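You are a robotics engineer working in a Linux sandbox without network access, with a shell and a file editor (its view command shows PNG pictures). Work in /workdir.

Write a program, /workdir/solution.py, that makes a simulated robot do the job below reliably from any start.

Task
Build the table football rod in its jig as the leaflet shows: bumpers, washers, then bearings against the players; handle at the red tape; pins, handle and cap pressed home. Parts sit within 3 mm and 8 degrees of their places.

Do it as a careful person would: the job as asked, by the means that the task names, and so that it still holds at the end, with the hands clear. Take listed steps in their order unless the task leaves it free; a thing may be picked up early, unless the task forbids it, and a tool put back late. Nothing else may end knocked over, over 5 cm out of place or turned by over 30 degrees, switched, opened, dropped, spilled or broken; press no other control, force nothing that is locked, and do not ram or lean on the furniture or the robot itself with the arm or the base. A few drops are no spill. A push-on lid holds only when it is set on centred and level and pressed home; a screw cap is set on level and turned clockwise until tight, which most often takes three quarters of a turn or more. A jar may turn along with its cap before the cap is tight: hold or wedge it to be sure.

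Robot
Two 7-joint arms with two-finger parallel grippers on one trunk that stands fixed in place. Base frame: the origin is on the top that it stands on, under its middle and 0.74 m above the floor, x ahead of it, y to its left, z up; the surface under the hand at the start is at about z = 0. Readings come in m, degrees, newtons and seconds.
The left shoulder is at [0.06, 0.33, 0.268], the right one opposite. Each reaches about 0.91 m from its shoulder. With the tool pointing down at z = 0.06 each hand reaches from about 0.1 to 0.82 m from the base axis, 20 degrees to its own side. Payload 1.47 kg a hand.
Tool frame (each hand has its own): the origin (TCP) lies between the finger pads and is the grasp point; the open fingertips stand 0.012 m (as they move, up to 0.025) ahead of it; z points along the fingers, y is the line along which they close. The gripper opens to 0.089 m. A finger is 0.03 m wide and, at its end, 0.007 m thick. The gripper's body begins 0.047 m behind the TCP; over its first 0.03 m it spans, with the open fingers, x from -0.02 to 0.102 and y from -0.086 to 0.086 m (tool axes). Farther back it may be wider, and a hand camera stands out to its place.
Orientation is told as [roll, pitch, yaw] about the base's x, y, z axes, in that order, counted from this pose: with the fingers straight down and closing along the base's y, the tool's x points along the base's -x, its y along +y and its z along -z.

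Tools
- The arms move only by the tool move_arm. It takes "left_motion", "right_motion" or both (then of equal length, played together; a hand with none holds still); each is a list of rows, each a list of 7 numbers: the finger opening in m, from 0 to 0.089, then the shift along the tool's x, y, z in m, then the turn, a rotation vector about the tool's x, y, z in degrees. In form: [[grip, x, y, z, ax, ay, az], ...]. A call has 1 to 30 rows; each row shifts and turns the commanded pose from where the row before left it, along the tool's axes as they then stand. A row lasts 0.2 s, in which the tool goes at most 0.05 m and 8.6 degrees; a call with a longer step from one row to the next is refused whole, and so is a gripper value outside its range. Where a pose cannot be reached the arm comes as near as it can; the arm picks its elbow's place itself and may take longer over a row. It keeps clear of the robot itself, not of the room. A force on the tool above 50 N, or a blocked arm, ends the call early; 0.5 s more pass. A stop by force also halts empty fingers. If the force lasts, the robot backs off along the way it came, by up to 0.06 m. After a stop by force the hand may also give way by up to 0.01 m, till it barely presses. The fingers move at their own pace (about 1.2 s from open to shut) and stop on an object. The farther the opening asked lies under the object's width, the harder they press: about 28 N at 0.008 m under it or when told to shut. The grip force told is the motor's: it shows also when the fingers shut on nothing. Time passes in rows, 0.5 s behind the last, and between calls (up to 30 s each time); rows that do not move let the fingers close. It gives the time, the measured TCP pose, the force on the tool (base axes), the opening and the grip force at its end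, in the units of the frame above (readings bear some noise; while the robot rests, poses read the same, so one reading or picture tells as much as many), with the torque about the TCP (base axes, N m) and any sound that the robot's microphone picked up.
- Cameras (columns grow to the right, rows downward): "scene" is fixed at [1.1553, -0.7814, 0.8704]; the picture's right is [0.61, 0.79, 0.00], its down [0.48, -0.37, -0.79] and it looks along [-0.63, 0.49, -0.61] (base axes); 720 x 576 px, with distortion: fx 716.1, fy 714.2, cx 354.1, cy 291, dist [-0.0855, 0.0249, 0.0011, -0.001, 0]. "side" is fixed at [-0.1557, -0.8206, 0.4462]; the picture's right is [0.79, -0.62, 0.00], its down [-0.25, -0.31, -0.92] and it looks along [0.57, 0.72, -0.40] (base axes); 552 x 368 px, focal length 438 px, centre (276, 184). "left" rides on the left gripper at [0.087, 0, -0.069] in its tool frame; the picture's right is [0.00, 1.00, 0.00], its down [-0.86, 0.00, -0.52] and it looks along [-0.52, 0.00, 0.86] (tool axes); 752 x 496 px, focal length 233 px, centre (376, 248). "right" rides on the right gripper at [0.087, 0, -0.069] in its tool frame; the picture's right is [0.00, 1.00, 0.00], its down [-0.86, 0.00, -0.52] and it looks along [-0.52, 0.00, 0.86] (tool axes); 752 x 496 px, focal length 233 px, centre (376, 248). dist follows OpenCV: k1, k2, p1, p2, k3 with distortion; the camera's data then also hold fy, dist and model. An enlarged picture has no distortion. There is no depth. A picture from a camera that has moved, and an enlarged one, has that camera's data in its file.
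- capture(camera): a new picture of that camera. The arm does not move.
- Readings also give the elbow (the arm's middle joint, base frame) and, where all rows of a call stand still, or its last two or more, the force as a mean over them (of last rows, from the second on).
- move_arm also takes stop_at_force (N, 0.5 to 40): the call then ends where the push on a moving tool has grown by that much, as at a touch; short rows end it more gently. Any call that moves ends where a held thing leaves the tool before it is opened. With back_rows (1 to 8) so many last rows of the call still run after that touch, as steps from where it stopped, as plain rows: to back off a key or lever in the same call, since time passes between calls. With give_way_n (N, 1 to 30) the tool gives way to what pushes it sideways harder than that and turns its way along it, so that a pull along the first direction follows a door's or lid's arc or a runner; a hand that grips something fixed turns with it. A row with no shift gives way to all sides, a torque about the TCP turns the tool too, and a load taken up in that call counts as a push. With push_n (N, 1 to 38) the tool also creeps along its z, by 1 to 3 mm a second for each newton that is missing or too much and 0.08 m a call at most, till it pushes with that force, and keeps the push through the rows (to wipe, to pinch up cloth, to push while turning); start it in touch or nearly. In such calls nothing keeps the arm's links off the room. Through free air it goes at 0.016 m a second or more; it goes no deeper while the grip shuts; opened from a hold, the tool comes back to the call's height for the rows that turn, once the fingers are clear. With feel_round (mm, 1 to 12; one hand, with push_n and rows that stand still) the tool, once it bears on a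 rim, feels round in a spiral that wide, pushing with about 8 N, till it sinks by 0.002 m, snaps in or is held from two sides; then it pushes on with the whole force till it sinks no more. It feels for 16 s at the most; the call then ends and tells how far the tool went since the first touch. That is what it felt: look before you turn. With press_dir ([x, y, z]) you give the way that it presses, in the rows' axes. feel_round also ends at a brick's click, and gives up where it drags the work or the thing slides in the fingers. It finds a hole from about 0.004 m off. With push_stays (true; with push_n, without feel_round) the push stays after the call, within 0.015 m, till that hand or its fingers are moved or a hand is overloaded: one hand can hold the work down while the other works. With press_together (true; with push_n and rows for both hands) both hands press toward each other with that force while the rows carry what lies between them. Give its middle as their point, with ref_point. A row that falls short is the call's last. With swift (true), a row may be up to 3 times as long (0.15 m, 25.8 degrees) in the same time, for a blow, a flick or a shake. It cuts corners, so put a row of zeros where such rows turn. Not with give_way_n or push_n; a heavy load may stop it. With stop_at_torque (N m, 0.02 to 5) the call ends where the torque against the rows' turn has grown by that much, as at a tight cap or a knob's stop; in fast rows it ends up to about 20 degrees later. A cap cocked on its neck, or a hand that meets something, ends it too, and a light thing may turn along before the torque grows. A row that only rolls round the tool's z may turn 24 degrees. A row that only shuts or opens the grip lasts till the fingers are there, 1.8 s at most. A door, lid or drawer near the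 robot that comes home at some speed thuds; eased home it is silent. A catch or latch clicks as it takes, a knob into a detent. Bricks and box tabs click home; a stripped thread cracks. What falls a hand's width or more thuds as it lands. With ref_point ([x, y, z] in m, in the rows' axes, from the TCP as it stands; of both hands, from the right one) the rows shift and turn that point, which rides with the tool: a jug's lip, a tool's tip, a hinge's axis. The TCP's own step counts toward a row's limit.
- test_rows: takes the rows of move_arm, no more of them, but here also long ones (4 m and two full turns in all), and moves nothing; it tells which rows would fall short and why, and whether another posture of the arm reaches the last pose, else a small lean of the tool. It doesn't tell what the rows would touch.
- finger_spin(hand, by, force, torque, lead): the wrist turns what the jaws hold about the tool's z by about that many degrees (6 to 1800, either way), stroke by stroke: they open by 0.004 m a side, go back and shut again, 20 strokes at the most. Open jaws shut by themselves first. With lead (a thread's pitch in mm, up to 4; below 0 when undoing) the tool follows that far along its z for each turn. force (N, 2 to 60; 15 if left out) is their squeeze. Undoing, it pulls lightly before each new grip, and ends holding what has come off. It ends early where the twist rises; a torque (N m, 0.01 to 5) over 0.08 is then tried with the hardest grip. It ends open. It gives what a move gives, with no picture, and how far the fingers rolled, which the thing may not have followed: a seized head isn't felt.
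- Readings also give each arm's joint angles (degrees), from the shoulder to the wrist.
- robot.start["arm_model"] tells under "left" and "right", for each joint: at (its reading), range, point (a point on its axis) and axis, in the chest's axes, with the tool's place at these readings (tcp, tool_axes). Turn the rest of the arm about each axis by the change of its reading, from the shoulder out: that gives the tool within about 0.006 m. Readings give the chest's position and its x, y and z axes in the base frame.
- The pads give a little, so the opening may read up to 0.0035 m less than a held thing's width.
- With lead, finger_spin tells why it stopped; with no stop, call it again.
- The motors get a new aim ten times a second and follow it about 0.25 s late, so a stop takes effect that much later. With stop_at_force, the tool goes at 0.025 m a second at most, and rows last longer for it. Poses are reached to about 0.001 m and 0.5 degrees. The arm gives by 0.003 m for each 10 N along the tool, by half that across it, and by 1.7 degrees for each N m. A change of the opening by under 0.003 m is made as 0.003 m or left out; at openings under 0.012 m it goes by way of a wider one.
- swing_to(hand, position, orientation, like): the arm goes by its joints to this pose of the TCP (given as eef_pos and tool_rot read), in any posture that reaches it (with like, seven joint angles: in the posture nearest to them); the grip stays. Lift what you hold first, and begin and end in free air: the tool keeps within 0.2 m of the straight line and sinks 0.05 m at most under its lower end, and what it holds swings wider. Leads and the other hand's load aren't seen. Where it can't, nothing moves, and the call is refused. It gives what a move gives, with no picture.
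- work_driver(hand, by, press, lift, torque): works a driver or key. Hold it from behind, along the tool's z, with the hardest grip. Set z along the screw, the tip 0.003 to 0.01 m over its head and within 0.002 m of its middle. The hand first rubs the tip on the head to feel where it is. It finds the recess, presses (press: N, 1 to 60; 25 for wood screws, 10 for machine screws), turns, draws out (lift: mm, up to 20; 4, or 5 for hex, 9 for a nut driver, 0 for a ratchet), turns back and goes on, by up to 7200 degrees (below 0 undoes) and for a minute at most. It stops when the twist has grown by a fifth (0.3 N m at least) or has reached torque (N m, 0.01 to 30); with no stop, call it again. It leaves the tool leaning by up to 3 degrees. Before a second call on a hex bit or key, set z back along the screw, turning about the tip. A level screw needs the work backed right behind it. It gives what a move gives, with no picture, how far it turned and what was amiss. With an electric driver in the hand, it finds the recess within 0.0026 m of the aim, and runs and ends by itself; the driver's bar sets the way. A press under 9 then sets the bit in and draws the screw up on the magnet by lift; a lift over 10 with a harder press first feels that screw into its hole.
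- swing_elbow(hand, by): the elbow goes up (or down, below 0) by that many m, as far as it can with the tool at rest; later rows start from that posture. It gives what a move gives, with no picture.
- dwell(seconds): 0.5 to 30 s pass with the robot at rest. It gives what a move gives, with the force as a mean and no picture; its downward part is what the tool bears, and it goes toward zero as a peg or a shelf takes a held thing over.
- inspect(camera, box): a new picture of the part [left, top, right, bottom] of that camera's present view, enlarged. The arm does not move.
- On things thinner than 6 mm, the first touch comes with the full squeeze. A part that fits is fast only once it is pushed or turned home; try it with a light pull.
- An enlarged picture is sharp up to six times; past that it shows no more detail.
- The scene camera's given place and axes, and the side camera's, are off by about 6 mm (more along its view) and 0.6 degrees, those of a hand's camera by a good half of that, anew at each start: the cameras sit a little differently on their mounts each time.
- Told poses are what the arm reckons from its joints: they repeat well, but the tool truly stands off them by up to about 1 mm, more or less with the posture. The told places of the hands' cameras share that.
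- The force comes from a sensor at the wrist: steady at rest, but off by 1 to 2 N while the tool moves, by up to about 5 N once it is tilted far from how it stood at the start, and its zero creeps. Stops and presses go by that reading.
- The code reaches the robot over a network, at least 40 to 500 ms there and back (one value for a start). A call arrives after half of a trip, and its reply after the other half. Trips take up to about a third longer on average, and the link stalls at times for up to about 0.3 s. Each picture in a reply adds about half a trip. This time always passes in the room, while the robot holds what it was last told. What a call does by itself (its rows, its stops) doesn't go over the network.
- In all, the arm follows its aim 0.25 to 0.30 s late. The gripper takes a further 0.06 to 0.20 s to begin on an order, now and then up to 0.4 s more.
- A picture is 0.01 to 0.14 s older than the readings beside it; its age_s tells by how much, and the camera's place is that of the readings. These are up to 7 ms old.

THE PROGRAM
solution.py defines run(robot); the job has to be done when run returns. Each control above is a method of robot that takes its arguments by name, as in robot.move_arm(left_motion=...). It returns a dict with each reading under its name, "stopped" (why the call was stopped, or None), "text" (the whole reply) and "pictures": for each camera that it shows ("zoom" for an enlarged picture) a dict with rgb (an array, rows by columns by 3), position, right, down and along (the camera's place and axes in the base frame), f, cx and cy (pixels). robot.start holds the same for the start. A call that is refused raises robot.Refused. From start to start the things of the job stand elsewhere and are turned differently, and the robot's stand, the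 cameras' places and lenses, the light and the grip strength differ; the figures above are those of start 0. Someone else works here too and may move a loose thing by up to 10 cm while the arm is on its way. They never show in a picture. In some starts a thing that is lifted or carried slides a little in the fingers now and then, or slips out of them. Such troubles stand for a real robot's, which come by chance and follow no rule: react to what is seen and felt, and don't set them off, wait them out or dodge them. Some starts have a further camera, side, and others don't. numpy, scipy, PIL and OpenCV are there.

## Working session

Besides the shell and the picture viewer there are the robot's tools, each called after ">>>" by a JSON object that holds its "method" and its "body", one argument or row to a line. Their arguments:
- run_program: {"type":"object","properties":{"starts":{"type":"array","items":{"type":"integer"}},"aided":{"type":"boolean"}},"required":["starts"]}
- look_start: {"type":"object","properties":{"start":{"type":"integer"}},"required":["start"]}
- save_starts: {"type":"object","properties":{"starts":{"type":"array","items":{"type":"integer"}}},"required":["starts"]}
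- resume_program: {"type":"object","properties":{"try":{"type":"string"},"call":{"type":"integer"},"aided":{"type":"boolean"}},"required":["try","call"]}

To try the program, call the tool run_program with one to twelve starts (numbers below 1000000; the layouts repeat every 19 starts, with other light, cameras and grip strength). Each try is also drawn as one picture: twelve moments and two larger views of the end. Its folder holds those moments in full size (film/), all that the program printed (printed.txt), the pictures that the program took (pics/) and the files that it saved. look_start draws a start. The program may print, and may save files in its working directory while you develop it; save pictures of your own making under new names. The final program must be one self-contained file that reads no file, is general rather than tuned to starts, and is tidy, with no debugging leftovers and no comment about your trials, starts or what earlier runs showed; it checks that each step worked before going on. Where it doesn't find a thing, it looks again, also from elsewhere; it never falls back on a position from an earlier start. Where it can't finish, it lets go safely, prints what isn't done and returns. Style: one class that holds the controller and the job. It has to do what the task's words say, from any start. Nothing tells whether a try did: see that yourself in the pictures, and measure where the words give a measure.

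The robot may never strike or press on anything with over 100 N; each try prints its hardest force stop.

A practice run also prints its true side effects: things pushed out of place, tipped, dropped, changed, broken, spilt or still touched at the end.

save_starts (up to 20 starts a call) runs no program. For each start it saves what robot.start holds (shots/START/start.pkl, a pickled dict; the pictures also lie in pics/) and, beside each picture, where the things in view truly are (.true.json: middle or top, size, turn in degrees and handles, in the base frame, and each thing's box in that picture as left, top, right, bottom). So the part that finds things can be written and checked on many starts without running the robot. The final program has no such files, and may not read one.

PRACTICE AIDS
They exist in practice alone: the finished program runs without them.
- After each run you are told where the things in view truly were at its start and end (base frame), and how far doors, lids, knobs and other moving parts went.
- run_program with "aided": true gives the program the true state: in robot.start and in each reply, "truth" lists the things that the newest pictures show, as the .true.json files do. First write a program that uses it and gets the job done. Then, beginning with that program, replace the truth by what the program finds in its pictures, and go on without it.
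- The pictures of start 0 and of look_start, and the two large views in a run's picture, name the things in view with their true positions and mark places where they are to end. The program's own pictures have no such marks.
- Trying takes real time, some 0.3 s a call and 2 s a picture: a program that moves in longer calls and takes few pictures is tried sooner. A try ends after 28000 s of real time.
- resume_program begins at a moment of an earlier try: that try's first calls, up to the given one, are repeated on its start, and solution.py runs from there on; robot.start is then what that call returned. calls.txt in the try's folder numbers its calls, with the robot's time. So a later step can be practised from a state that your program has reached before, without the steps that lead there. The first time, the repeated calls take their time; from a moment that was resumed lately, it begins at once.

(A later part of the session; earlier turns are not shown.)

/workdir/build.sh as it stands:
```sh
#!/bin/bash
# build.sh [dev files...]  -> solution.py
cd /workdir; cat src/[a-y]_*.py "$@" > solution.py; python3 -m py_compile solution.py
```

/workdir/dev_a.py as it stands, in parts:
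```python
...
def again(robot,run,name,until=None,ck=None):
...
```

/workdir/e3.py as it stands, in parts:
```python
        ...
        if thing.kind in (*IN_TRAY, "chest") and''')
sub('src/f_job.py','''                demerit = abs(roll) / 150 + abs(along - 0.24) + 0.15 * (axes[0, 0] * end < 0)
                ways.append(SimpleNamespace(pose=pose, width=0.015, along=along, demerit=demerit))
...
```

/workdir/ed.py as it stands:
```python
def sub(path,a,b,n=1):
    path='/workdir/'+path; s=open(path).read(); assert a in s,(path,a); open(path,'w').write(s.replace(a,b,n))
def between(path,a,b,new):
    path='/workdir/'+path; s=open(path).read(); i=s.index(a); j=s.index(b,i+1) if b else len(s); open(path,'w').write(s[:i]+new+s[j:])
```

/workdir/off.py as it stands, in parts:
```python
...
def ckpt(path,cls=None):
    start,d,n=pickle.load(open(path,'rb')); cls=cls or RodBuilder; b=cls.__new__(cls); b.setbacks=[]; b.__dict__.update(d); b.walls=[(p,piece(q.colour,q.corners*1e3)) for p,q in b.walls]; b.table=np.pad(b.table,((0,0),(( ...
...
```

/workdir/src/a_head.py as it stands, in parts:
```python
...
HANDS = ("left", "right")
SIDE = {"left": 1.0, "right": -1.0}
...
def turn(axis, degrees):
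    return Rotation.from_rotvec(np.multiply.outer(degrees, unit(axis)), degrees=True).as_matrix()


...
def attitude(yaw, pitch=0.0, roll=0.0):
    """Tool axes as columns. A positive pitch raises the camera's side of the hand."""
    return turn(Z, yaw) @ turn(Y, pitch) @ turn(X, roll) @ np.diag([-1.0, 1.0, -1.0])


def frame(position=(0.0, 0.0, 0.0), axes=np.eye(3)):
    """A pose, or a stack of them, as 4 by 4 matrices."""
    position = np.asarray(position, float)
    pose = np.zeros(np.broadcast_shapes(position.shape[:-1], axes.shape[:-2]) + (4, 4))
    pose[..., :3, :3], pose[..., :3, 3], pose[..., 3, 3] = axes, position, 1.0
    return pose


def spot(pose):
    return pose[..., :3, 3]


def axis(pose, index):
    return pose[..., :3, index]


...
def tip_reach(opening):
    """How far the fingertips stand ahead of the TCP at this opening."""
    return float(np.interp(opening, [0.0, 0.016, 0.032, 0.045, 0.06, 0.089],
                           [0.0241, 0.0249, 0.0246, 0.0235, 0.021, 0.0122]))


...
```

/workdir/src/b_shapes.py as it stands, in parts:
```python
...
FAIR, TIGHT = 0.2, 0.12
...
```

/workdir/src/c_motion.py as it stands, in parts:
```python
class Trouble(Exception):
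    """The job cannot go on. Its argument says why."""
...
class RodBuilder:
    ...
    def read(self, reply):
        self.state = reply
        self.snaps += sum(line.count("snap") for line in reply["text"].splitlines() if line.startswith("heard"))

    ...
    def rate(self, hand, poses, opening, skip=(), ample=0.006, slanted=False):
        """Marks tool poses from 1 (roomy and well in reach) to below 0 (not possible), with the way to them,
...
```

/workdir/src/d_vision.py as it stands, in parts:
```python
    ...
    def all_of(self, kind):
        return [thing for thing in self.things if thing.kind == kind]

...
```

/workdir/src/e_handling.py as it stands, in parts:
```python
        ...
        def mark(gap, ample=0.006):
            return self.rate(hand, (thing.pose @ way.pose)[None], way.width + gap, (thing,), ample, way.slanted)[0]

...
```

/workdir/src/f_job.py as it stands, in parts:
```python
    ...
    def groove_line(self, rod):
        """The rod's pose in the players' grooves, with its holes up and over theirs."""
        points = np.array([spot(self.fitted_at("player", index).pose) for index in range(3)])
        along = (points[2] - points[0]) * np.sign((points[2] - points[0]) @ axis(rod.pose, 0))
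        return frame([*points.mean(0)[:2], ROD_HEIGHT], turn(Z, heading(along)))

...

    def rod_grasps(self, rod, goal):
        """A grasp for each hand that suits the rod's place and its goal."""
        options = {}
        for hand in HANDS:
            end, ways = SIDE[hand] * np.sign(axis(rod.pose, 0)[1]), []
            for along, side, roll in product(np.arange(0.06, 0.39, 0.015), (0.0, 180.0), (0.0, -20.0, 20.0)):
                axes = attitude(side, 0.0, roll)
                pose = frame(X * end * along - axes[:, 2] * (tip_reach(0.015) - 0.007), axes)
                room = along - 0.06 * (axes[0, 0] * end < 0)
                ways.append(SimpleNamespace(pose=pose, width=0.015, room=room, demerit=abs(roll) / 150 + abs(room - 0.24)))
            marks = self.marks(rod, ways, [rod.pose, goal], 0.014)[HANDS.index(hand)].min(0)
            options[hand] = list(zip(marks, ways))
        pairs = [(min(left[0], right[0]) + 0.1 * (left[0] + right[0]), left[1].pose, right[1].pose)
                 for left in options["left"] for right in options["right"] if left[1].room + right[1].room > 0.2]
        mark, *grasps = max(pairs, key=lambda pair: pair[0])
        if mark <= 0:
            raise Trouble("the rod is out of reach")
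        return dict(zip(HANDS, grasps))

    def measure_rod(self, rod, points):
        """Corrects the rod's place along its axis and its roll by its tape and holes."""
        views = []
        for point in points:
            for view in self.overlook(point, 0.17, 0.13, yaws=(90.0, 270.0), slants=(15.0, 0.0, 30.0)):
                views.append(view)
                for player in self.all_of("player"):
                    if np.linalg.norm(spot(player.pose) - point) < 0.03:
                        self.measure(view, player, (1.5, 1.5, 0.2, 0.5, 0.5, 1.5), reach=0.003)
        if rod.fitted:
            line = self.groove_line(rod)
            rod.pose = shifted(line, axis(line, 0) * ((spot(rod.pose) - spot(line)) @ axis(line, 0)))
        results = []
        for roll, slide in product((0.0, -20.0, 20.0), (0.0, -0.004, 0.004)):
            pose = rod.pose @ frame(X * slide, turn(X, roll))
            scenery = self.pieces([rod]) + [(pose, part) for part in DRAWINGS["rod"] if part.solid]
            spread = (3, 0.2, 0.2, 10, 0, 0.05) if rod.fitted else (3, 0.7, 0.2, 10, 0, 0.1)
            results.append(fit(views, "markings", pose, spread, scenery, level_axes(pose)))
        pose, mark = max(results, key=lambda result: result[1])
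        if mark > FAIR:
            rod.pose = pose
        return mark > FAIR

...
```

```bash
cd /workdir && cp -r src src_bak9 && cat > e1.py <<'E'
from ed import *
sub('src/f_job.py','''            for along, side, roll in product(np.arange(0.06, 0.39, 0.015), (0.0, 180.0), (0.0, -20.0, 20.0)):
                axes = attitude(side, 0.0, roll)
                pose = frame(X * end * along - axes[:, 2] * (tip_reach(0.015) - 0.007), axes)
                room = along - 0.06 * (axes[0, 0] * end < 0)
                ways.append(SimpleNamespace(pose=pose, width=0.015, room=room, demerit=abs(roll) / 150 + abs(room - 0.24)))
            marks = self.marks(rod, ways, [rod.pose, goal], 0.014)[HANDS.index(hand)].min(0)
            options[hand] = list(zip(marks, ways))
        pairs = [(min(left[0], right[0]) + 0.1 * (left[0] + right[0]), left[1].pose, right[1].pose)
                 for left in options["left"] for right in options["right"] if left[1].room + right[1].room > 0.2]
        mark, *grasps = max(pairs, key=lambda pair: pair[0])
        if mark <= 0:
            raise Trouble("the rod is out of reach")
        return dict(zip(HANDS, grasps))
''','''            for along, side, pitch, roll in product(np.arange(0.06, 0.39, 0.015), (0, 180), (0, -20, 20), (0, -20, 20, -32, 32)):
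                axes = attitude(side, pitch, roll)
                pose = frame(X * end * along - axes[:, 2] * (tip_reach(0.015) - 0.007), axes)
                room = along - 0.06 * (axes[0, 0] * end < 0) - max(0.25 * axes[0, 2] * end, 0.0)
                demerit = (roll / 55) ** 2 + abs(pitch) / 100 + abs(room - 0.24)
                ways.append(SimpleNamespace(pose=pose, width=0.015, room=room, demerit=demerit))
            marks = self.marks(rod, ways, [rod.pose, goal], 0.014)[HANDS.index(hand)].min(0)
            options[hand] = [(mark, way) for mark, way in zip(marks, ways) if mark > 0]
        pairs = [(min(left[0], right[0]) + 0.1 * (left[0] + right[0]), left[1].pose, right[1].pose)
                 for left in options["left"] for right in options["right"] if left[1].room + right[1].room > 0.2]
        if not pairs:
            raise Trouble("the rod is out of reach")
        return dict(zip(HANDS, max(pairs, key=lambda pair: pair[0])[1:]))
''')
E
python3 e1.py && cat > t50.py <<'E'
exec(open('off.py').read())
import sys
from multiprocessing import Pool
def one(f):
    b=ckpt(f); rod=b.all_of('rod')[0]; goal=b.groove_line(rod); t=time.time()
    out=f.split('/')[1]+' L%d rod(%d,%d) '%(int(f.split('/')[1].split('start')[1])%19,*(spot(rod.pose)[:2]*1e3))
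    try: g=b.rod_grasps(rod,goal)
    except Trouble as e: return out+str(e)
    for h in HANDS:
        p=goal@g[h]; m=[b.rate(h,(q@g[h])[None],0.029,(rod,))[0] for q in (rod.pose,goal)]
        out+=' | %s y%+4d z-axis(%+.2f %+.2f) cam%+d m%.2f %.2f'%(h[0],(spot(p)-spot(goal))[1]*1e3,p[0,2],p[1,2],np.sign(p[1,0]),*m)
    return out+' %.1fs'%(time.time()-t)
fs=sorted(glob.glob('runs/08[056]_*/ck_rod.pkl'))+sorted(glob.glob('runs/07[0-9]_*/ck_rod.pkl'))
for r in Pool(4).map(one,fs[:40]): print(r)
E
nproc; time python3 t50.py
```

```text
2
080_start305 L1 rod(188,-70)  | l y+225 z-axis(-0.34 -0.00) cam+1 m0.80 1.00 | r y -59 z-axis(-0.34 -0.00) cam-1 m1.00 1.00 35.5s
080_start308 L4 rod(188,30)  | l y +89 z-axis(-0.34 +0.00) cam+1 m1.00 1.00 | r y-120 z-axis(-0.34 +0.00) cam-1 m1.00 1.00 35.7s
080_start311 L7 rod(189,-69)  | l y+119 z-axis(+0.00 +0.00) cam+1 m1.00 1.00 | r y-380 z-axis(-0.34 +0.32) cam+1 m1.00 1.00 37.0s
080_start312 L8 rod(188,-69)  | l y+224 z-axis(-0.34 +0.00) cam+1 m0.81 1.00 | r y -60 z-axis(-0.34 +0.00) cam-1 m1.00 1.00 33.8s
080_start316 L12 rod(187,-69)  | l y+224 z-axis(-0.34 +0.00) cam+1 m0.79 1.00 | r y -60 z-axis(-0.34 +0.00) cam-1 m1.00 1.00 33.5s
080_start318 L14 rod(186,-169)  | l y+224 z-axis(+0.00 +0.00) cam+1 m0.99 1.00 | r y-359 z-axis(-0.34 -0.00) cam+1 m0.99 1.00 32.0s
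085_start323 L0 rod(187,-69)  | l y+225 z-axis(-0.34 -0.00) cam+1 m0.79 1.00 | r y -59 z-axis(-0.34 -0.00) cam-1 m1.00 1.00 34.2s
085_start325 L2 rod(189,-119)  | l y+119 z-axis(+0.00 +0.00) cam+1 m0.95 1.00 | r y-396 z-axis(+0.00 +0.34) cam-1 m1.00 1.00 32.5s
085_start326 L3 rod(190,-69)  | l y+225 z-axis(-0.34 -0.00) cam+1 m0.81 1.00 | r y -59 z-axis(-0.34 -0.00) cam-1 m1.00 1.00 34.2s
085_start328 L5 rod(190,-119)  | l y+119 z-axis(+0.00 +0.00) cam-1 m1.00 1.00 | r y-396 z-axis(-0.00 +0.34) cam-1 m1.00 1.00 32.7s
085_start329 L6 rod(187,-19)  | l y+104 z-axis(-0.34 +0.00) cam+1 m1.00 1.00 | r y-105 z-axis(-0.34 +0.00) cam-1 m1.00 1.00 34.1s
085_start336 L13 rod(188,-68)  | l y+225 z-axis(-0.34 -0.00) cam+1 m0.79 1.00 | r y -59 z-axis(-0.34 -0.00) cam-1 m1.00 1.00 34.3s
086_start333 L10 rod(189,-118)  | l y+119 z-axis(+0.00 +0.00) cam-1 m1.00 1.00 | r y-396 z-axis(-0.00 +0.34) cam-1 m1.00 1.00 34.0s
086_start334 L11 rod(189,-69)  | l y+119 z-axis(+0.00 +0.00) cam+1 m1.00 1.00 | r y-380 z-axis(-0.34 +0.32) cam+1 m1.00 1.00 34.8s
086_start338 L15 rod(186,-70)  | l y+224 z-axis(-0.34 +0.00) cam+1 m0.79 1.00 | r y -60 z-axis(-0.34 +0.00) cam-1 m0.99 1.00 35.7s
086_start339 L16 rod(188,-68)  | l y+225 z-axis(-0.34 -0.00) cam+1 m0.79 1.00 | r y -59 z-axis(-0.34 -0.00) cam-1 m1.00 1.00 33.7s
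086_start340 L17 rod(189,-68)  | l y+224 z-axis(-0.34 +0.00) cam+1 m0.82 1.00 | r y -60 z-axis(-0.34 +0.00) cam-1 m1.00 1.00 20.6s
086_start341 L18 rod(189,-119)  | l y+119 z-axis(+0.00 +0.00) cam-1 m1.00 1.00 | r y-396 z-axis(+0.00 +0.34) cam-1 m1.00 1.00 16.8s
075_start282 L16 rod(189,-68)  | l y+224 z-axis(-0.34 +0.00) cam+1 m0.81 1.00 | r y -60 z-axis(-0.34 +0.00) cam-1 m1.00 1.00 19.4s
real	2m50.849s
user	5m1.454s
sys	0m12.456s
```

```bash
cd /workdir && cp src_bak9/f_job.py src/f_job.py && grep -n "^FAIR\|^TIGHT\|^HOVER\|^PRESS" src/*.py && cat > e1.py <<'E'
from ed import *
s=open('src/f_job.py').read()
a=s.index('    def rod_grasps'); b=s.index('    def measure_rod')
s=s[:a]+'''    def rod_ways(self, hand, rod, goal, pitches, rolls):
        """Ways for a hand to hold the rod that suit its place and its goal, each with its mark."""
        end, ways = SIDE[hand] * np.sign(axis(rod.pose, 0)[1]), []
        for along, side, pitch, roll in product(np.arange(0.06, 0.39, 0.015), (0.0, 180.0), pitches, rolls):
            axes = attitude(side, pitch, roll)
            pose = frame(X * end * along - axes[:, 2] * (tip_reach(0.015) - 0.007), axes)
            room = along - 0.06 * (axes[0, 0] * end < 0) - max(0.25 * axes[0, 2] * end, 0.0)
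            demerit = (abs(roll) + abs(pitch)) / 150 + abs(room - 0.24)
            ways.append(SimpleNamespace(pose=pose, width=0.015, room=room, demerit=demerit))
        marks = self.marks(rod, ways, [rod.pose, goal], 0.014)[HANDS.index(hand)].min(0)
        return [(mark, way) for mark, way in zip(marks, ways) if mark > 0]

    def rod_grasps(self, rod, goal):
        """A grasp for each hand, with room between the two. The hands lean far only where they must."""
        pairs = []
        for leans in (((0,), (0, -20, 20)), ((0,), (0, -20, 20, -35, 35)), ((0, -20, 20), (0, -20, 20, -35, 35, -50, 50))):
            pairs += [(min(left[0], right[0]) + 0.1 * (left[0] + right[0]), left[1].pose, right[1].pose)
                      for left, right in product(*(self.rod_ways(hand, rod, goal, *leans) for hand in HANDS))
                      if left[1].room + right[1].room > 0.2]
            if any(pair[0] > FAIR for pair in pairs):
                break
        if not pairs:
            raise Trouble("the rod is out of reach")
        return dict(zip(HANDS, max(pairs, key=lambda pair: pair[0])[1:]))

'''+s[b:]
open('src/f_job.py','w').write(s)
E
python3 e1.py && cat > t50.py <<'E'
exec(open('off.py').read())
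import sys
from multiprocessing import Pool
def one(a):
    f,roll=a
    b=ckpt(f); rod=b.all_of('rod')[0]; rod.pose=rod.pose@frame(axes=turn(X,roll)); goal=b.groove_line(rod); t=time.time()
    out=f.split('/')[1]+' L%d roll %.0f '%(int(f.split('/')[1].split('start')[1])%19,np.degrees(np.arcsin(axis(rod.pose,2)[0])))
    try: g=b.rod_grasps(rod,goal)
    except Trouble as e: return out+str(e)
    for h in HANDS:
        p=goal@g[h]; m=[b.rate(h,(q@g[h])[None],0.029,(rod,))[0] for q in (rod.pose,goal)]
        out+=' | %s y%+4d z-axis(%+.2f %+.2f) cam%+d m%.2f %.2f'%(h[0],(spot(p)-spot(goal))[1]*1e3,p[0,2],p[1,2],np.sign(p[1,0]),*m)
    return out+' %.1fs'%(time.time()-t)
fs=[('runs/086_start340/end.pkl',0)]+[('runs/086_start340/ck_rod.pkl',r) for r in (-35,-25,-12,12,25,35)]+[(f,r) for f in ('runs/080_start318/ck_rod.pkl','runs/085_start325/ck_rod.pkl','runs/080_start308/ck_rod.pkl') for r in (-25,25)]
for r in Pool(2).map(one,fs): print(r)
E
time python3 t50.py; grep -h "fit markings" runs/08[056]_*/log.txt | awk '{print $0}' | head -0
```

```text
src/b_shapes.py:170:HOVER = 0.05
src/b_shapes.py:178:FAIR, TIGHT = 0.2, 0.12
src/b_shapes.py:187:PRESS, PUSH_FITS = 34.0, 5
086_start340 L17 roll -17  | l y+224 z-axis(-0.57 +0.00) cam+1 m0.71 1.00 | r y -60 z-axis(-0.57 +0.00) cam-1 m0.92 1.00 8.3s
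086_start340 L17 roll -35  | l y+224 z-axis(-0.77 +0.00) cam+1 m0.58 1.00 | r y -60 z-axis(-0.77 +0.00) cam-1 m0.81 1.00 27.3s
086_start340 L17 roll -25  | l y+209 z-axis(-0.57 +0.00) cam+1 m0.49 0.76 | r y -60 z-axis(-0.57 +0.00) cam-1 m0.60 1.00 7.7s
086_start340 L17 roll -12  | l y+209 z-axis(-0.34 +0.00) cam+1 m0.40 0.76 | r y -60 z-axis(-0.34 +0.00) cam-1 m0.52 1.00 3.0s
086_start340 L17 roll 12  | l y+119 z-axis(+0.00 +0.00) cam+1 m1.00 1.00 | r y-375 z-axis(-0.34 +0.00) cam+1 m1.00 1.00 3.4s
086_start340 L17 roll 25  | l y+224 z-axis(+0.00 +0.00) cam+1 m1.00 1.00 | r y -89 z-axis(+0.00 +0.00) cam-1 m1.00 1.00 3.9s
086_start340 L17 roll 35  | l y+239 z-axis(+0.00 +0.00) cam+1 m1.00 0.97 | r y-389 z-axis(+0.00 +0.00) cam+1 m1.00 0.77 3.7s
080_start318 L14 roll -25  | l y+225 z-axis(-0.34 -0.00) cam-1 m0.90 1.00 | r y-390 z-axis(+0.34 +0.00) cam-1 m0.67 0.96 2.6s
080_start318 L14 roll 25  | l y+239 z-axis(+0.00 +0.00) cam+1 m1.00 1.00 | r y-344 z-axis(+0.00 +0.00) cam+1 m1.00 1.00 3.4s
085_start325 L2 roll -25  | l y+119 z-axis(-0.34 +0.00) cam-1 m1.00 1.00 | r y-390 z-axis(-0.57 +0.00) cam+1 m0.37 1.00 7.1s
085_start325 L2 roll 25  | l y+239 z-axis(+0.00 +0.00) cam+1 m1.00 1.00 | r y-389 z-axis(+0.00 +0.00) cam+1 m1.00 1.00 3.7s
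080_start308 L4 roll -25  | l y +89 z-axis(-0.57 +0.00) cam+1 m0.67 1.00 | r y-120 z-axis(-0.57 +0.00) cam-1 m0.97 1.00 8.2s
080_start308 L4 roll 25  | l y+104 z-axis(+0.00 +0.00) cam+1 m1.00 1.00 | r y-104 z-axis(+0.00 +0.00) cam-1 m1.00 1.00 4.0s
real	0m47.792s
user	1m22.028s
sys	0m3.016s
```

```bash
cd /workdir && cat dev_t.py; cat > dev_t.py <<'E'
def run(robot):
    again(robot,'086_start340','rod',until='chest 2')
E
./build.sh dev.py dev_a.py dev_t.py; grep -n "CHECKPOINT ck_rod" runs/086_start340/log.txt
```

```text
def run(robot): again(robot,'081_start313','room_for_the_players',until='player 1')
360:CHECKPOINT ck_rod 257
```

>>> {"method": "resume_program", "body": {
  "try": "086_start340",
  "call": 257
}}

```text
start 340: the program ran to its end; ended at 791 s after 218 calls; force stops 0; side effects: none; picture: runs/087_start340/film.png
truly, at the start (base frame, m): football player middle [0.445, 0.199, 0.013], turned -75.0 degrees; player chest middle [0.411, 0.031, 0.007], turned -120.0 degrees; football player middle [0.472, 0.293, 0.013], turned -85.0 degrees; player chest middle [0.32, 0.182, 0.007], turned -57.0 degrees; football player middle [0.296, 0.301, 0.013], turned 27.0 degrees; player chest middle [0.453, -0.088, 0.007], turned 150.0 degrees; player rod middle [0.188, -0.07, 0.022], turned 90.0 degrees; rod bumper middle [0.405, -0.27, 0.019], turned 90.0 degrees; rod bumper middle [0.473, -0.27, 0.019], turned 90.0 degrees; rod washer middle [0.405, -0.318, 0.021], turned 90.0 degrees; rod washer middle [0.473, -0.318, 0.021], turned 90.0 degrees; rod bearing middle [0.405, -0.366, 0.025], turned -126.0 degrees; rod bearing middle [0.473, -0.366, 0.025], turned -126.0 degrees; end cap middle [0.473, -0.439, 0.017],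 turned -90.0 degrees; push pin middle [0.136, -0.152, 0.004], turned 20.0 degrees; push pin middle [0.353, -0.466, 0.004], turned 48.0 degrees
truly, at the end (base frame, m): football player middle [0.297, 0.101, 0.043], turned -90.0 degrees; player chest middle [0.309, -0.241, 0.053], turned -90.0 degrees; football player middle [0.295, -0.24, 0.043], turned -90.0 degrees; player chest middle [0.4, 0.381, 0.007], turned -89.0 degrees; football player middle [0.296, -0.07, 0.043], turned -90.0 degrees; player chest middle [0.453, -0.088, 0.007], turned 150.0 degrees; player rod middle [0.31, -0.07, 0.046], turned -176.0 degrees; rod bumper middle [0.405, -0.27, 0.019], turned 90.0 degrees; rod bumper middle [0.473, -0.27, 0.019], turned 90.0 degrees; rod washer middle [0.405, -0.318, 0.021], turned 90.0 degrees; rod washer middle [0.473, -0.318, 0.021], turned 90.0 degrees; rod bearing middle [0.405, -0.366, 0.025], turned -126.0 degrees; rod bearing middle [0.473, -0.366, 0.025], turned -126.0 degrees; end cap middle [0.473, -0.439, 0.017], turned -90.0 degrees; push pin middle [0.136, -0.152, 0.004], turned 20.0 degrees; push pin middle [0.353, -0.466, 0.004], turned 48.0 degrees
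rod again
rod again
```

```bash
cd /workdir; grep -n "STEP\|markings" runs/087_start340/log.txt | awk '/STEP/{print;next}{print}' | cut -c1-150; grep -n "lay_rod" runs/087_start340/log.txt | grep "grip_both" | cut -c1-260
```

```text
25:   fit markings v[34, 35, 36] m0.78 [189.4, -68.9, 22.0] h89.8 d [-0.6, 0.4, -0.0] [-10.5, 0.0, 0.1]
26:   fit markings v[34, 35, 36] m0.78 [189.4, -68.9, 22.0] h89.8 d [3.4, 0.3, -0.0] [-10.4, 0.0, 0.1]
27:   fit markings v[34, 35, 36] m0.29 [189.6, -64.4, 22.0] h89.8 d [-0.1, 0.2, 0.0] [-12.5, 0.0, 0.1]
28:   fit markings v[34, 35, 36] m0.79 [189.7, -68.9, 22.0] h89.8 d [-0.6, 0.1, -0.0] [2.8, -0.0, 0.0]
29:   fit markings v[34, 35, 36] m0.80 [189.8, -68.9, 22.0] h89.8 d [3.4, 0.0, -0.0] [2.3, 0.0, 0.0]
30:   fit markings v[34, 35, 36] m0.40 [190.0, -64.5, 22.0] h89.8 d [-0.2, -0.2, -0.0] [-5.8, 0.0, 0.0]
31:   fit markings v[34, 35, 36] m0.68 [190.1, -68.8, 22.0] h89.7 d [-0.6, -0.3, -0.0] [13.1, -0.0, -0.0]
32:   fit markings v[34, 35, 36] m0.75 [190.1, -68.8, 22.0] h89.8 d [3.4, -0.4, -0.0] [12.3, 0.0, -0.0]
33:   fit markings v[34, 35, 36] m0.31 [190.1, -64.7, 22.0] h89.7 d [-0.5, -0.3, 0.0] [13.4, -0.0, -0.0]
97:   fit markings v[37, 38, 39] m0.48 [309.3, -70.2, 45.5] h89.8 d [-0.9, -0.0, 0.0] [11.2, -0.0, -0.0]
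98:   fit markings v[37, 38, 39] m0.55 [309.3, -70.4, 45.5] h89.8 d [2.9, -0.0, -0.0] [10.0, 0.0, -0.0]
99:   fit markings v[37, 38, 39] m0.25 [309.2, -64.8, 45.5] h89.8 d [0.5, 0.0, -0.0] [-6.0, -0.0, 0.0]
100:   fit markings v[37, 38, 39] m0.45 [309.3, -70.2, 45.5] h89.8 d [-0.9, -0.1, 0.0] [29.5, -0.0, -0.0]
101:   fit markings v[37, 38, 39] m0.20 [309.3, -73.7, 45.5] h89.8 d [-0.4, -0.0, -0.0] [16.7, -0.0, -0.0]
102:   fit markings v[37, 38, 39] m0.24 [309.3, -64.6, 45.5] h89.8 d [0.8, -0.0, 0.0] [12.4, -0.0, 0.0]
103:   fit markings v[37, 38, 39] m0.48 [309.2, -70.2, 45.5] h89.8 d [-0.9, 0.0, 0.0] [-6.6, 0.0, -0.0]
104:   fit markings v[37, 38, 39] m0.47 [309.2, -70.2, 45.5] h89.8 d [3.1, 0.0, -0.0] [-6.8, 0.0, -0.0]
105:   fit markings v[37, 38, 39] m0.31 [309.2, -68.9, 45.5] h89.8 d [-3.6, 0.0, 0.0] [-12.5, 0.0, 0.0]
106:STEP rod False snaps 0
163:   fit markings v[40, 41, 42] m0.66 [309.3, -68.7, 45.5] h89.8 d [1.0, -0.0, 0.0] [3.3, -0.0, -0.0]
164:   fit markings v[40, 41, 42] m0.31 [309.2, -74.0, 45.5] h89.8 d [-0.3, 0.0, -0.0] [-2.6, 0.0, -0.0]
165:   fit markings v[40, 41, 42] m0.66 [309.3, -68.7, 45.5] h89.8 d [-3.0, -0.0, 0.0] [3.3, -0.0, -0.0]
166:   fit markings v[40, 41, 42] m0.66 [309.3, -68.7, 45.5] h89.8 d [1.0, -0.1, 0.0] [22.5, -0.0, -0.0]
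167:   fit markings v[40, 41, 42] m0.32 [309.3, -74.7, 45.5] h89.8 d [-1.0, -0.0, -0.0] [15.4, -0.0, -0.0]
168:   fit markings v[40, 41, 42] m0.24 [309.3, -65.4, 45.5] h89.8 d [0.3, -0.0, -0.0] [16.5, -0.0, -0.0]
169:   fit markings v[40, 41, 42] m0.65 [309.2, -68.7, 45.5] h89.8 d [1.0, 0.0, 0.0] [-16.0, 0.0, -0.0]
170:   fit markings v[40, 41, 42] m0.33 [309.2, -70.5, 45.5] h89.8 d [3.2, 0.0, -0.0] [-15.3, 0.0, 0.0]
171:   fit markings v[40, 41, 42] m0.66 [309.2, -68.7, 45.5] h89.8 d [-3.0, 0.0, 0.0] [-16.0, -0.0, -0.0]
172:STEP rod False snaps 0
235:   fit markings v[43, 44, 45] m0.64 [309.3, -69.5, 45.5] h89.8 d [0.2, 0.0, 0.0] [-0.6, 0.0, -0.0]
236:   fit markings v[43, 44, 45] m0.35 [309.2, -74.2, 45.5] h89.8 d [-0.5, 0.0, -0.0] [-6.7, 0.0, -0.0]
237:   fit markings v[43, 44, 45] m0.30 [309.3, -65.9, 45.5] h89.8 d [-0.2, 0.0, -0.0] [-5.6, 0.0, -0.0]
238:   fit markings v[43, 44, 45] m0.64 [309.3, -69.5, 45.5] h89.8 d [0.2, -0.1, 0.0] [18.6, 0.0, -0.0]
239:   fit markings v[43, 44, 45] m0.36 [309.3, -74.5, 45.5] h89.8 d [-0.8, -0.0, 0.0] [12.2, -0.0, -0.0]
240:   fit markings v[43, 44, 45] m0.29 [309.3, -66.1, 45.5] h89.8 d [-0.4, -0.0, 0.0] [13.1, 0.0, -0.0]
241:   fit markings v[43, 44, 45] m0.63 [309.2, -69.5, 45.5] h89.8 d [0.2, 0.1, 0.0] [-19.8, -0.0, -0.0]
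242:   fit markings v[43, 44, 45] m0.33 [309.2, -74.9, 45.5] h89.8 d [-1.2, 0.1, -0.0] [-25.0, -0.0, -0.0]
243:   fit markings v[43, 44, 45] m0.64 [309.2, -69.5, 45.5] h89.8 d [-3.8, 0.1, 0.0] [-19.8, 0.0, -0.0]
244:STEP rod True snaps 0
305:STEP chest 1 True snaps 0
38:282 493s play<grip_both<lay_rod<logged<insist  L p[180.3, 600.1, 270.6] r[0.1, 0.0, -119.8] F[0.0, 0.0, 0.1] w29.1/0 R p[179.8, -600.5, 271.1] r[-0.1, 0.0, 120.0] F[-0.1, 0.5, -0.5] w29.1/0   
65:309 531s play<grip_both<lay_rod<logged<insist  L p[194.7, 156.6, 39.8] r[-17.7, -0.1, -90.2] F[-4.6, -1.2, 2.9] w15.5/22 R p[194.4, -129.6, 40.4] r[17.5, -0.1, 89.8] F[-1.3, 0.6, -0.4] w15.5/22   
73:317 545s play<grip_both<lay_rod<logged<insist  L p[321.5, 155.7, 62.2] r[-34.9, 0.1, -90.3] F[0.3, -0.1, 0.0] w29.1/0 R p[320.3, -129.5, 62.4] r[34.8, 0.0, 89.8] F[-0.6, 0.8, -0.5] w29.1/0   
111:336 579s play<grip_both<lay_rod<logged<insist  L p[180.7, 600.2, 270.2] r[0.0, 0.0, -119.8] F[0.0, -0.1, -0.3] w29.1/0 R p[179.7, -599.3, 270.4] r[0.0, 0.0, 120.0] F[0.0, 0.2, -0.3] w29.1/0   
132:357 610s play<grip_both<lay_rod<logged<insist  L p[313.6, 154.2, 64.4] r[-10.0, -0.2, -90.4] F[-0.4, 0.2, 0.1] w15.5/21 R p[312.1, -160.8, 63.9] r[10.1, 0.0, 89.7] F[1.6, 0.0, -0.3] w15.5/21   
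140:365 621s play<grip_both<lay_rod<logged<insist  L p[311.0, 156.3, 65.3] r[-0.2, 0.0, -90.5] F[0.1, 0.0, 0.0] w28.8/0 R p[309.0, -160.0, 65.3] r[0.0, 0.0, 89.7] F[-0.1, 0.2, -0.3] w28.8/0   
178:384 656s play<grip_both<lay_rod<logged<insist  L p[181.0, 599.7, 270.3] r[-0.2, 0.0, -119.9] F[0.2, 0.0, -0.3] w28.8/0 R p[179.7, -599.9, 270.5] r[0.1, 0.0, 119.8] F[-0.1, 0.2, -0.3] w28.8/0   
204:410 694s play<grip_both<lay_rod<logged<insist  L p[311.0, 156.5, 64.2] r[-2.5, 0.0, -90.4] F[0.3, 0.0, -0.2] w15.2/17 R p[309.8, -158.9, 64.2] r[2.6, 0.0, 89.7] F[0.2, -0.2, 0.1] w15.2/16   
212:418 705s play<grip_both<lay_rod<logged<insist  L p[310.4, 155.6, 64.2] r[0.1, -0.1, -90.4] F[-0.1, -0.2, -0.1] w28.8/0 R p[309.2, -159.6, 64.5] r[0.1, -0.1, 89.8] F[0.1, 0.3, -0.3] w28.8/0   
```

```bash
cd /workdir && cat src/a_head.py src/b_shapes.py src/z_run.py
```

```text
"""Builds the table football rod in its jig with two arms and their hand cameras."""

from contextlib import suppress
from functools import lru_cache
from itertools import product
from types import SimpleNamespace

import cv2
import numpy as np
from scipy.optimize import least_squares
from scipy.spatial import ConvexHull
from scipy.spatial.transform import Rotation

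HANDS = ("left", "right")
SIDE = {"left": 1.0, "right": -1.0}
OTHER = {"left": "right", "right": "left"}
X, Y, Z = np.eye(3)
MM = 0.001
MAX_OPENING = 0.089


def unit(vector):
    return np.asarray(vector, float) / np.linalg.norm(vector)


def turn(axis, degrees):
    return Rotation.from_rotvec(np.multiply.outer(degrees, unit(axis)), degrees=True).as_matrix()


def heading(vector):
    return np.degrees(np.arctan2(vector[..., 1], vector[..., 0]))


def wrap(degrees, period=360.0):
    return (degrees + period / 2) % period - period / 2


def attitude(yaw, pitch=0.0, roll=0.0):
    """Tool axes as columns. A positive pitch raises the camera's side of the hand."""
    return turn(Z, yaw) @ turn(Y, pitch) @ turn(X, roll) @ np.diag([-1.0, 1.0, -1.0])


def frame(position=(0.0, 0.0, 0.0), axes=np.eye(3)):
    """A pose, or a stack of them, as 4 by 4 matrices."""
    position = np.asarray(position, float)
    pose = np.zeros(np.broadcast_shapes(position.shape[:-1], axes.shape[:-2]) + (4, 4))
    pose[..., :3, :3], pose[..., :3, 3], pose[..., 3, 3] = axes, position, 1.0
    return pose


def spot(pose):
    return pose[..., :3, 3]


def axis(pose, index):
    return pose[..., :3, index]


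def placed(pose, points):
    """Points of a frame, told in the frame that its pose is told in."""
    return np.asarray(points, float) @ np.swapaxes(pose[..., :3, :3], -1, -2) + (
        spot(pose)[..., None, :] if pose.ndim > 2 else spot(pose))


def inverse(pose):
    return np.linalg.inv(pose)


def shifted(pose, offset):
    return frame(offset) @ pose


def turned_about(pose, point, degrees, direction=Z):
    return frame(point, turn(direction, degrees)) @ shifted(pose, -np.asarray(point))


def level_axes(pose):
    return turn(Z, heading(axis(pose, 0)))


def upright(pose):
    return abs(axis(pose, 0)[2]) > 0.9


def slope(vector):
    return float(np.degrees(np.arcsin(np.clip(vector[2], -1.0, 1.0))))


def angle_between(first, second):
    return float(np.degrees(np.linalg.norm(Rotation.from_matrix(first[:3, :3].T @ second[:3, :3]).as_rotvec())))


def apart(first, second, distance, degrees):
    return np.linalg.norm(spot(first) - spot(second)) > distance or angle_between(first, second) > degrees


def tip_reach(opening):
    """How far the fingertips stand ahead of the TCP at this opening."""
    return float(np.interp(opening, [0.0, 0.016, 0.032, 0.045, 0.06, 0.089],
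                           [0.0241, 0.0249, 0.0246, 0.0235, 0.021, 0.0122]))


def lattice(low, high, spacing):
    """Points on the faces of a box."""
    counts = np.ceil(np.abs(np.subtract(high, low)) / spacing).astype(int) + 1
    lines = [np.linspace(*line) for line in zip(low, high, counts)]
    points = np.stack(np.meshgrid(*lines), -1).reshape(-1, 3)
    return points[(np.isclose(points, low) | np.isclose(points, high)).any(1)]


def hand_cloud(opening):
    """Points on the gripper in the tool frame, and the room that each of them needs."""
    half, tip = opening / 2 / MM, tip_reach(opening) / MM
    finger = [((-15, half, tip - 4), (15, half + 7, tip), (4, 4, 4), 0),
              ((-15, half, tip - 34), (15, half + 7, tip - 10), (4, 8, 8), 0),
              ((-9, half + 7, tip - 42), (9, half + 13.5, tip - 8), (5, 9, 9), 0),
              ((-14, half + 4, tip - 58), (14, half + 22, tip - 42), 14, 2),
              ((-16, 10, -47), (16, 52 + half * 0.6, tip - 58), 20, 3),
              ((-22, 10, -77), (30, 66 + half * 0.45, -47), 26, 4),
              ((30, 12, -100), (102, 46, -50), 25, 4),
              ((-43, 12, -150), (43, 45, -64), 29, 4)]
    points = [lattice(low, high, spacing) for low, high, spacing, _ in finger]
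    room = np.concatenate([np.full(len(part), row[3]) for part, row in zip(points, finger)])
    points = np.concatenate(points)
    return np.concatenate([points, points * [1, -1, 1]]) * MM, np.tile(room, 2) * MM


def lowest_tip(pose, opening):
    """The height of the lowest corner of the fingertips."""
    corners = [(x * FINGER_EDGE, y * (opening / 2 + 0.007), tip_reach(opening)) for x in (-1, 1) for y in (-1, 1)]
    return placed(pose, corners)[:, 2].min()


def project(view, points):
    local = (np.asarray(points, float) - spot(view.pose)) @ view.pose[:3, :3]
    return view.centre + view.f * local[..., :2] / np.maximum(local[..., 2:], 1e-4)


def sight(view, pixels):
    flat = (np.asarray(pixels, float) - view.centre) / view.f
    return np.concatenate([flat, np.ones_like(flat[..., :1])], -1) @ view.pose[:3, :3].T


def on_plane(view, pixels, origin, normal=Z):
    """Where the lines of sight meet a plane."""
    rays, eye = sight(view, pixels), spot(view.pose)
    return eye + rays * (((origin - eye) @ normal) / (rays @ normal))[..., None]


def twist(values):
    """The pose that a shift and a rotation vector stand for."""
    return frame(values[:3], Rotation.from_rotvec(values[3:]).as_matrix())


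def told_pose(picture):
    axes = np.column_stack([picture["right"], picture["down"], picture["along"]])
    return frame(picture["position"], Rotation.from_matrix(axes).as_matrix())


def piece(colour, corners, solid=True, radius=0.0):
    """A convex piece of a drawing, from its corners in mm. Markings are not solid."""
    corners = np.array(corners, float) * MM
    low, high = corners.min(0), corners.max(0)
    return SimpleNamespace(colour=colour, corners=corners, solid=solid, radius=radius * MM, low=low, high=high,
                           middle=(low + high) / 2, planes=np.unique(ConvexHull(corners).equations.round(7), axis=0))


def block(colour, x, y, z, solid=True):
    x, y, z = [(-side, side) if np.isscalar(side) else side for side in (x, y, z)]
    return piece(colour, [(a, b, c) for a in x for b in y for c in z], solid)


def gap_to(pose, part, point):
    """From the box round a piece to a point, in the piece's axes."""
    local = (point - spot(pose)) @ pose[:3, :3]
    return local - np.clip(local, part.low, part.high)


def circle(radius, count=28):
    angles = np.linspace(0.0, 2 * np.pi, count, endpoint=False)
    return radius * np.column_stack([np.cos(angles), np.sin(angles)])


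def turned(colour, profile, z=0.0, solid=True):
    """A piece that is round about x, from pairs of x and radius."""
    corners = [(x, a, z + b) for x, radius in profile for a, b in circle(radius)]
    return piece(colour, corners, solid, max(radius for _, radius in profile))


def dot(colour, x, y, z, radius):
    return piece(colour, [(x + a, y + b, z + c) for a, b in circle(radius, 20) for c in (-0.1, 0.1)], False)


def jaws(profile):
    """The two halves of a V block, from pairs of x and z."""
    return [piece("yellow", [(sign * x, y, z) for x, z in profile for y in (-19.8, 19.8)]) for sign in (-1, 1)]


def corners_of(kind, pose=np.eye(4)):
    return placed(pose, np.concatenate([part.corners for part in DRAWINGS[kind]]))


def extent(kind):
    """The middle of a thing in its own frame, and the radius round it."""
    corners = corners_of(kind)
    middle = (corners.min(0) + corners.max(0)) / 2
    return middle, float(np.linalg.norm(corners - middle, axis=1).max())


def askew(kind, pose):
    """Whether a part that has a right way up lies otherwise."""
    return kind in HALVES and slope(axis(pose, 2)) < 84.0


def half_length(kind):
    return max(part.high[0] for part in DRAWINGS[kind])


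# The kit. Players and chests have their origin under the pin hole and x toward the head; round parts
# have x along their axis, toward the pin's point and toward the mouth of the cap and of the handle.
STATIONS = (-170, 0, 170)
SCREWS = np.array([(x, y, 12.0) for x in (-62.0, 38.0) for y in (-85.0, 85.0)]) * MM
NESTS = [(kind, x, y, wide, long) for x in (-34, 34)
         for kind, y, wide, long in (("bumper", 117, 17, 15), ("washer", 69, 18.5, 6.5), ("bearing", 21, 23.5, 18))]
NESTS += [("cap", 34, -52, 15, 15), ("handle", -34, -80, 19, 59)]
MARKINGS = [turned("red", [(-365, 8.1), (-345, 8.1)], solid=False)] + [dot("black", x, 0, 8, 2.6) for x in STATIONS]
DRAWINGS = {
    "player": [block("yellow", 20, 15, (0, 6.5)), *jaws([(4.6, 6.5), (4.6, 9.3), (10.2, 15), (20, 15), (20, 6.5)]),
               dot("black", 0, 0, 6.5, 2.8), block("white", (-35.4, -20.7), 12.5, (8, 23.6)),
               block("yellow", (-58.8, -35.4), 8.4, (11, 20)), block("black", (-72.3, -58.8), 10.6, (9.5, 22)),
               turned("skin", [(24, 6), (30, 10), (37.6, 10.2)], 15.5),
               turned("hair", [(37.6, 10.5), (42.5, 9), (46.2, 4)], 15.5)],
    "chest": [*jaws([(4.6, 8), (4.6, 5.6), (10.2, 0), (19.8, 0), (19.8, 8)]), block("yellow", 19.8, 14.8, (8, 13.7)),
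              dot("black", 0, 0, 13.7, 2.9), block("white", 18.8, (8, 12), (13.6, 13.8), False),
              block("white", 18.8, (-12, -8), (13.6, 13.8), False)],
    "pin": [turned("black", [(-4, 5.3), (-3.2, 6), (4, 6)]), turned("steel", [(4, 2.15), (31.3, 2.15), (33, 1)])],
    "bumper": [turned("black", [(-11, 13), (11, 13)])],
    "washer": [turned("white", [(-2.5, 14.5), (2.5, 14.5)])],
    "bearing": [turned("blue", [(-14, 19.6), (-10.8, 19.6)]), turned("blue", [(-10.8, 14), (10.8, 14)]),
                turned("blue", [(10.8, 19.6), (14, 19.6)])],
    "cap": [turned("grey", [(-10.8, 11.1), (10.8, 11.1)])],
    "handle": [turned("black", [(-54.5, 14.8), (54.5, 14.8)])],
    "rod": [turned("steel", [(x, 7.9), (x + 110, 7.9)]) for x in range(-440, 440, 110)] + MARKINGS,
    "markings": MARKINGS,
    "gleam": [turned("steel", [(x, 6.4), (x + 55, 6.4)]) for x in range(-440, 440, 55)] + MARKINGS[:1],
    "rest": [block("wood", 15, 25, (0, 14))] + [block("wood", x, 10, (14, 26)) for x in ((-15, -9), (9, 15))],
    "jig": [block("wood", (-73, 60), 215, (0, 12))]
           + [block("wood", 24, (y - 19, y + 19), (12, 30)) for y in STATIONS]
           + [block("wood", (51, 59), (y - 10, y + 10), (12, 47)) for y in STATIONS],
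    "screw": [dot("screw", 0, 0, 0, 4)],
    "tray": [block("wood", 66, 142, (0, 6))]
            + [block("wood", (x - wide, x + wide), (y - long, y + long), (6, 11)) for _, x, y, wide, long in NESTS],
    "pin block": [block("wood", 14, 58, (0, 20))] + [dot("black", 0, y, 20, 3) for y in (-36, 0, 36)]
                 + [dot("screw", 0, y, 20, 4) for y in (-51, 51)],
    "dish": [piece("white", [(x + 22 * np.sign(x), y + 22 * np.sign(y), z) for x, y in circle(10, 18) @ turn(Z, 5)[:2, :2]
                             for z in (2, 18)]),
             turned("white", [(x, y) for x, y in circle(17.5, 18) if y > 1], 20.5)],
    "leaflet": [piece("white", [(x, y, z) for x, z in ((0, 0), (148, 264), (148, 0)) for y in (-210, 210)])],
}
COLOURS = {"table": (112, 74, 68), "wood": (187, 152, 95), "yellow": (215, 180, 45), "white": (225, 225, 225),
           "black": (24, 21, 21), "blue": (50, 90, 170), "grey": (130, 130, 133), "steel": (150, 145, 145),
           "screw": (150, 150, 155), "skin": (225, 175, 140), "hair": (55, 38, 32), "red": (200, 40, 35)}
SHADES = {kind: (0.0, 0.35, 0.65) for kind in ("washer", "cap")}

# How many of each there are, the mark of a sure match, and the patch that gives one away: its colours,
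# its size and its place on the thing (mm).
KIT = {kind: SimpleNamespace(count=count, sure=sure, colours=colours.split(), size=size, patch=patch)
       for kind, count, sure, colours, size, patch in (
           ("jig", 1, 0.4, "wood", (133, 430), (-6.5, 0, 12)),
           ("leaflet", 1, 0.5, "white", (30, 400), (15, 0, 20)),
           ("tray", 1, 0.4, "wood", (132, 284), (0, 0, 6)),
           ("rod", 1, 0.4, "red", (14, 18), (-355, 0, 0)),
           ("player", 3, 0.36, "yellow wood", (34, 34), (0, 0, 10)),
           ("chest", 3, 0.36, "yellow wood white", (38, 38), (0, 0, 10)),
           ("pin block", 1, 0.45, "wood", (28, 116), (0, 0, 20)),
           ("rest", 2, 0.45, "wood", (30, 50), (0, 0, 14)),
           ("dish", 1, 0.4, "white grey", (60, 60), (0, 0, 18)),
           ("bearing", 2, 0.45, "blue", (28, 28), (0, 0, 0)),
           ("handle", 1, 0.5, "black", (100, 100), (0, 0, 0)),
           ("bumper", 2, 0.6, "black", (22, 22), (0, 0, 0)),
           ("washer", 2, 0.55, "white grey", (14, 14), (0, 0, 0)),
           ("cap", 1, 0.48, "grey", (18, 18), (0, 0, 0)),
           ("pin", 3, 0.58, "black", (9, 9), (0, 0, 0)))}
FIXTURES = ("jig", "leaflet", "tray", "pin block", "rest", "dish")
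IN_TRAY = ("bumper", "washer", "bearing", "cap", "handle")
HALVES = ("player", "chest")
ONE_WAY = ("cap", "handle")

# For the larger things, the turns that are tried (to either side, and their step) and the shifts (m).
SWEEPS = {"jig": (12.0, 1.5, 0.02), "leaflet": (9.0, 3.0, 0.08), "tray": (12.0, 2.0, 0.02), "rod": (6.0, 0.5, 0.006),
          "pin block": (12.0, 4.0, 0.012), "rest": (6.0, 6.0, 0.018), "dish": (45.0, 10.0, 0.01),
          "handle": (180.0, 10.0, 0.02)}

# How the parts lie when they are the right way up, and how those stand that have fallen on an end.
LIES = {kind: frame() for kind in KIT}
LIES.update({kind: frame(Z * DRAWINGS[kind][0].high[2], turn(Z, -90.0 if kind == "cap" else 90.0)) for kind in IN_TRAY},
            pin=frame(Z * 0.0065, turn(Y, 8.0)), rod=frame(Z * 0.022, turn(Z, 90.0)))
UPENDED = {kind: frame(Z * half_length(kind), turn(Y, 90.0)) for kind in IN_TRAY[:4]}
END_FOR_END = frame(axes=turn(Z, 180.0))

# The rolls and turns after which a part looks much the same.
VARIANTS = {"player": list(product(range(0, 360, 90), [0])), "chest": list(product((0, 180), (0, 90)))}

# Ways to take a part that lies with its x level: the closing line's turn from its y, its width there,
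# the gripped spot along x and up, how far the tips pass it, the least height of the tips over the
# table (all mm), the hand's pitches, how far off the pad's middle the spot may be, and a demerit.
# A part sits exactly in the jaws only in the way without demerit; the others serve to fetch it out.
LEANS = (0, -15, 15, -30, 30)
GRIPS = {
    "player": [(0, 40, (0, 10), 7, 1.0, LEANS, 0, 0.0), (0, 25, (-39, 16), 7, 1.0, LEANS[:3], 0, 0.15),
               (0, 21, (-66, 16), 7, 1.0, LEANS, 8, 0.4)],
    "chest": [(0, 30, (0, 12), 3.2, 8.8, (0,), 0, 0.0), (0, 40, (0, 5), 4, 0.6, LEANS, 9, 0.1),
              (90, 40, (0, 7), 5, 0.6, LEANS, 9, 0.1)],
    "pin": [(0, 12, (0, 0), 5, 0.3, (-8, 0, -15), 0, 0.0), (0, 4.3, (24, 0), 2.4, 0.3, (0,), 0, 0.3)]
           + [(yaw, 12, (0, 0), 3.2, 0.3, LEANS + (-45, 45), 9, 0.1 + abs(yaw) / 120) for yaw in (0, 15, -15, 30, -30)]
           + [(yaw, 8.4, (0, -0.6), -2.0, 0.3, (0, -10, 10, -16, 16, -21, 21, -26, 26, -32, 32, -38, 38), 10.5,
               0.3 + abs(yaw - 90) / 100) for yaw in range(66, 115, 6)],
    "bumper": [(0, 26, (0, 0), 6, 1.0, LEANS, 0, 0.0)],
    "washer": [(0, 29, (0, 0), 7, 1.0, LEANS, 0, 0.0)],
    "bearing": [(0, 39, (0, 0), 9, 1.0, LEANS, 0, 0.0)],
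    "cap": [(0, 22, (0, 0), 5, 1.0, LEANS, 0, 0.0)],
    "handle": [(0, 30, (0, 0), 7, 1.0, LEANS, 0, 0.0)],
}
UPENDED_GRIPS = {kind: [(yaw, GRIPS[kind][0][1], (0, 0), depth, 0.0, (-20, -30), aside, 0.0) for yaw in range(0, 180, 30)]
                 for kind, depth, aside in (("bumper", 5, 0), ("washer", 3, 11.5), ("bearing", 9, 0), ("cap", 5, 0))}
SQUEEZE = {"bumper": 0.003}
OPEN_RINGS = ((0.005, 0.004), (0.011, 0.004), (0.018, 0.008), (0.028, 0.018), (0.02, 0.042))
HOVER = 0.05
DESCENT = (0.009, 0.018, 0.028, 0.04)
ARM_ROOM = 0.128
FREE_HOP, LOADED_HOP = (50, 50, 50, 60, 90, 90, 170), (18, 18, 18, 24, 30, 30, 60)

# Routes to try: how far the tool rises at both ends, and how high and how far along it draws in toward the shoulder.
DETOURS = [(0, 0, 0), (0, 0.12, 0.5), (0.04, 0, 0), (0.04, 0.16, 0.5), (0.1, 0, 0), (0.08, 0.22, 0.5), (0.15, 0.3, 0.5)]
DETOURS += [(rise, hub, share) for rise, hub in ((0, 0.14), (0.05, 0.2), (0.12, 0.36)) for share in (0.25, 0.75, 0.1, 0.9)]
FAIR, TIGHT = 0.2, 0.12

# Places in the jig and on the rod (m): heights over the table, and distances from the rod's middle.
PLAYER_FLOOR, ROD_HEIGHT, CHEST_TOP = 0.030, 0.0455, 0.060
ROD_END = 0.440
SEATS = {"bumper": 0.201, "washer": 0.2145, "bearing": 0.231, "cap": 0.435, "handle": 0.425}
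THREAD = {"bumper": 0.026, "washer": 0.02, "bearing": 0.03, "cap": 0.0145, "handle": 0.066}
ON_ROD = (3, 0.5, 0.3, 0, 0.5, 0.5)
FINGER_EDGE = 0.015
PRESS, PUSH_FITS = 34.0, 5
GIVE = 0.0003
PECKS = ((0, 0), (0, 1.3), (0, -1.3), (-1.3, 0), (1.3, 0), (0, 2.6), (0, -2.6), (-1.3, 1.3), (-1.3, -1.3), (1.3, 1.3),
         (1.3, -1.3), (-2.6, 0), (2.6, 0))

# Where the hands stand to look over the table: how far ahead, how far to their sides, and their pitch.
YAWS, SLANTS = range(0, 360, 30), (0.0, 15.0, 30.0)
STANDS = ((0.42, 0.25, 12.0), (0.25, 0.18, 0.0))
OTHER_STANDS = ((0.34, 0.14, 12.0), (0.42, 0.42, 12.0), (0.26, 0.34, 0.0))


def run(robot):
    RodBuilder(robot).build()
```

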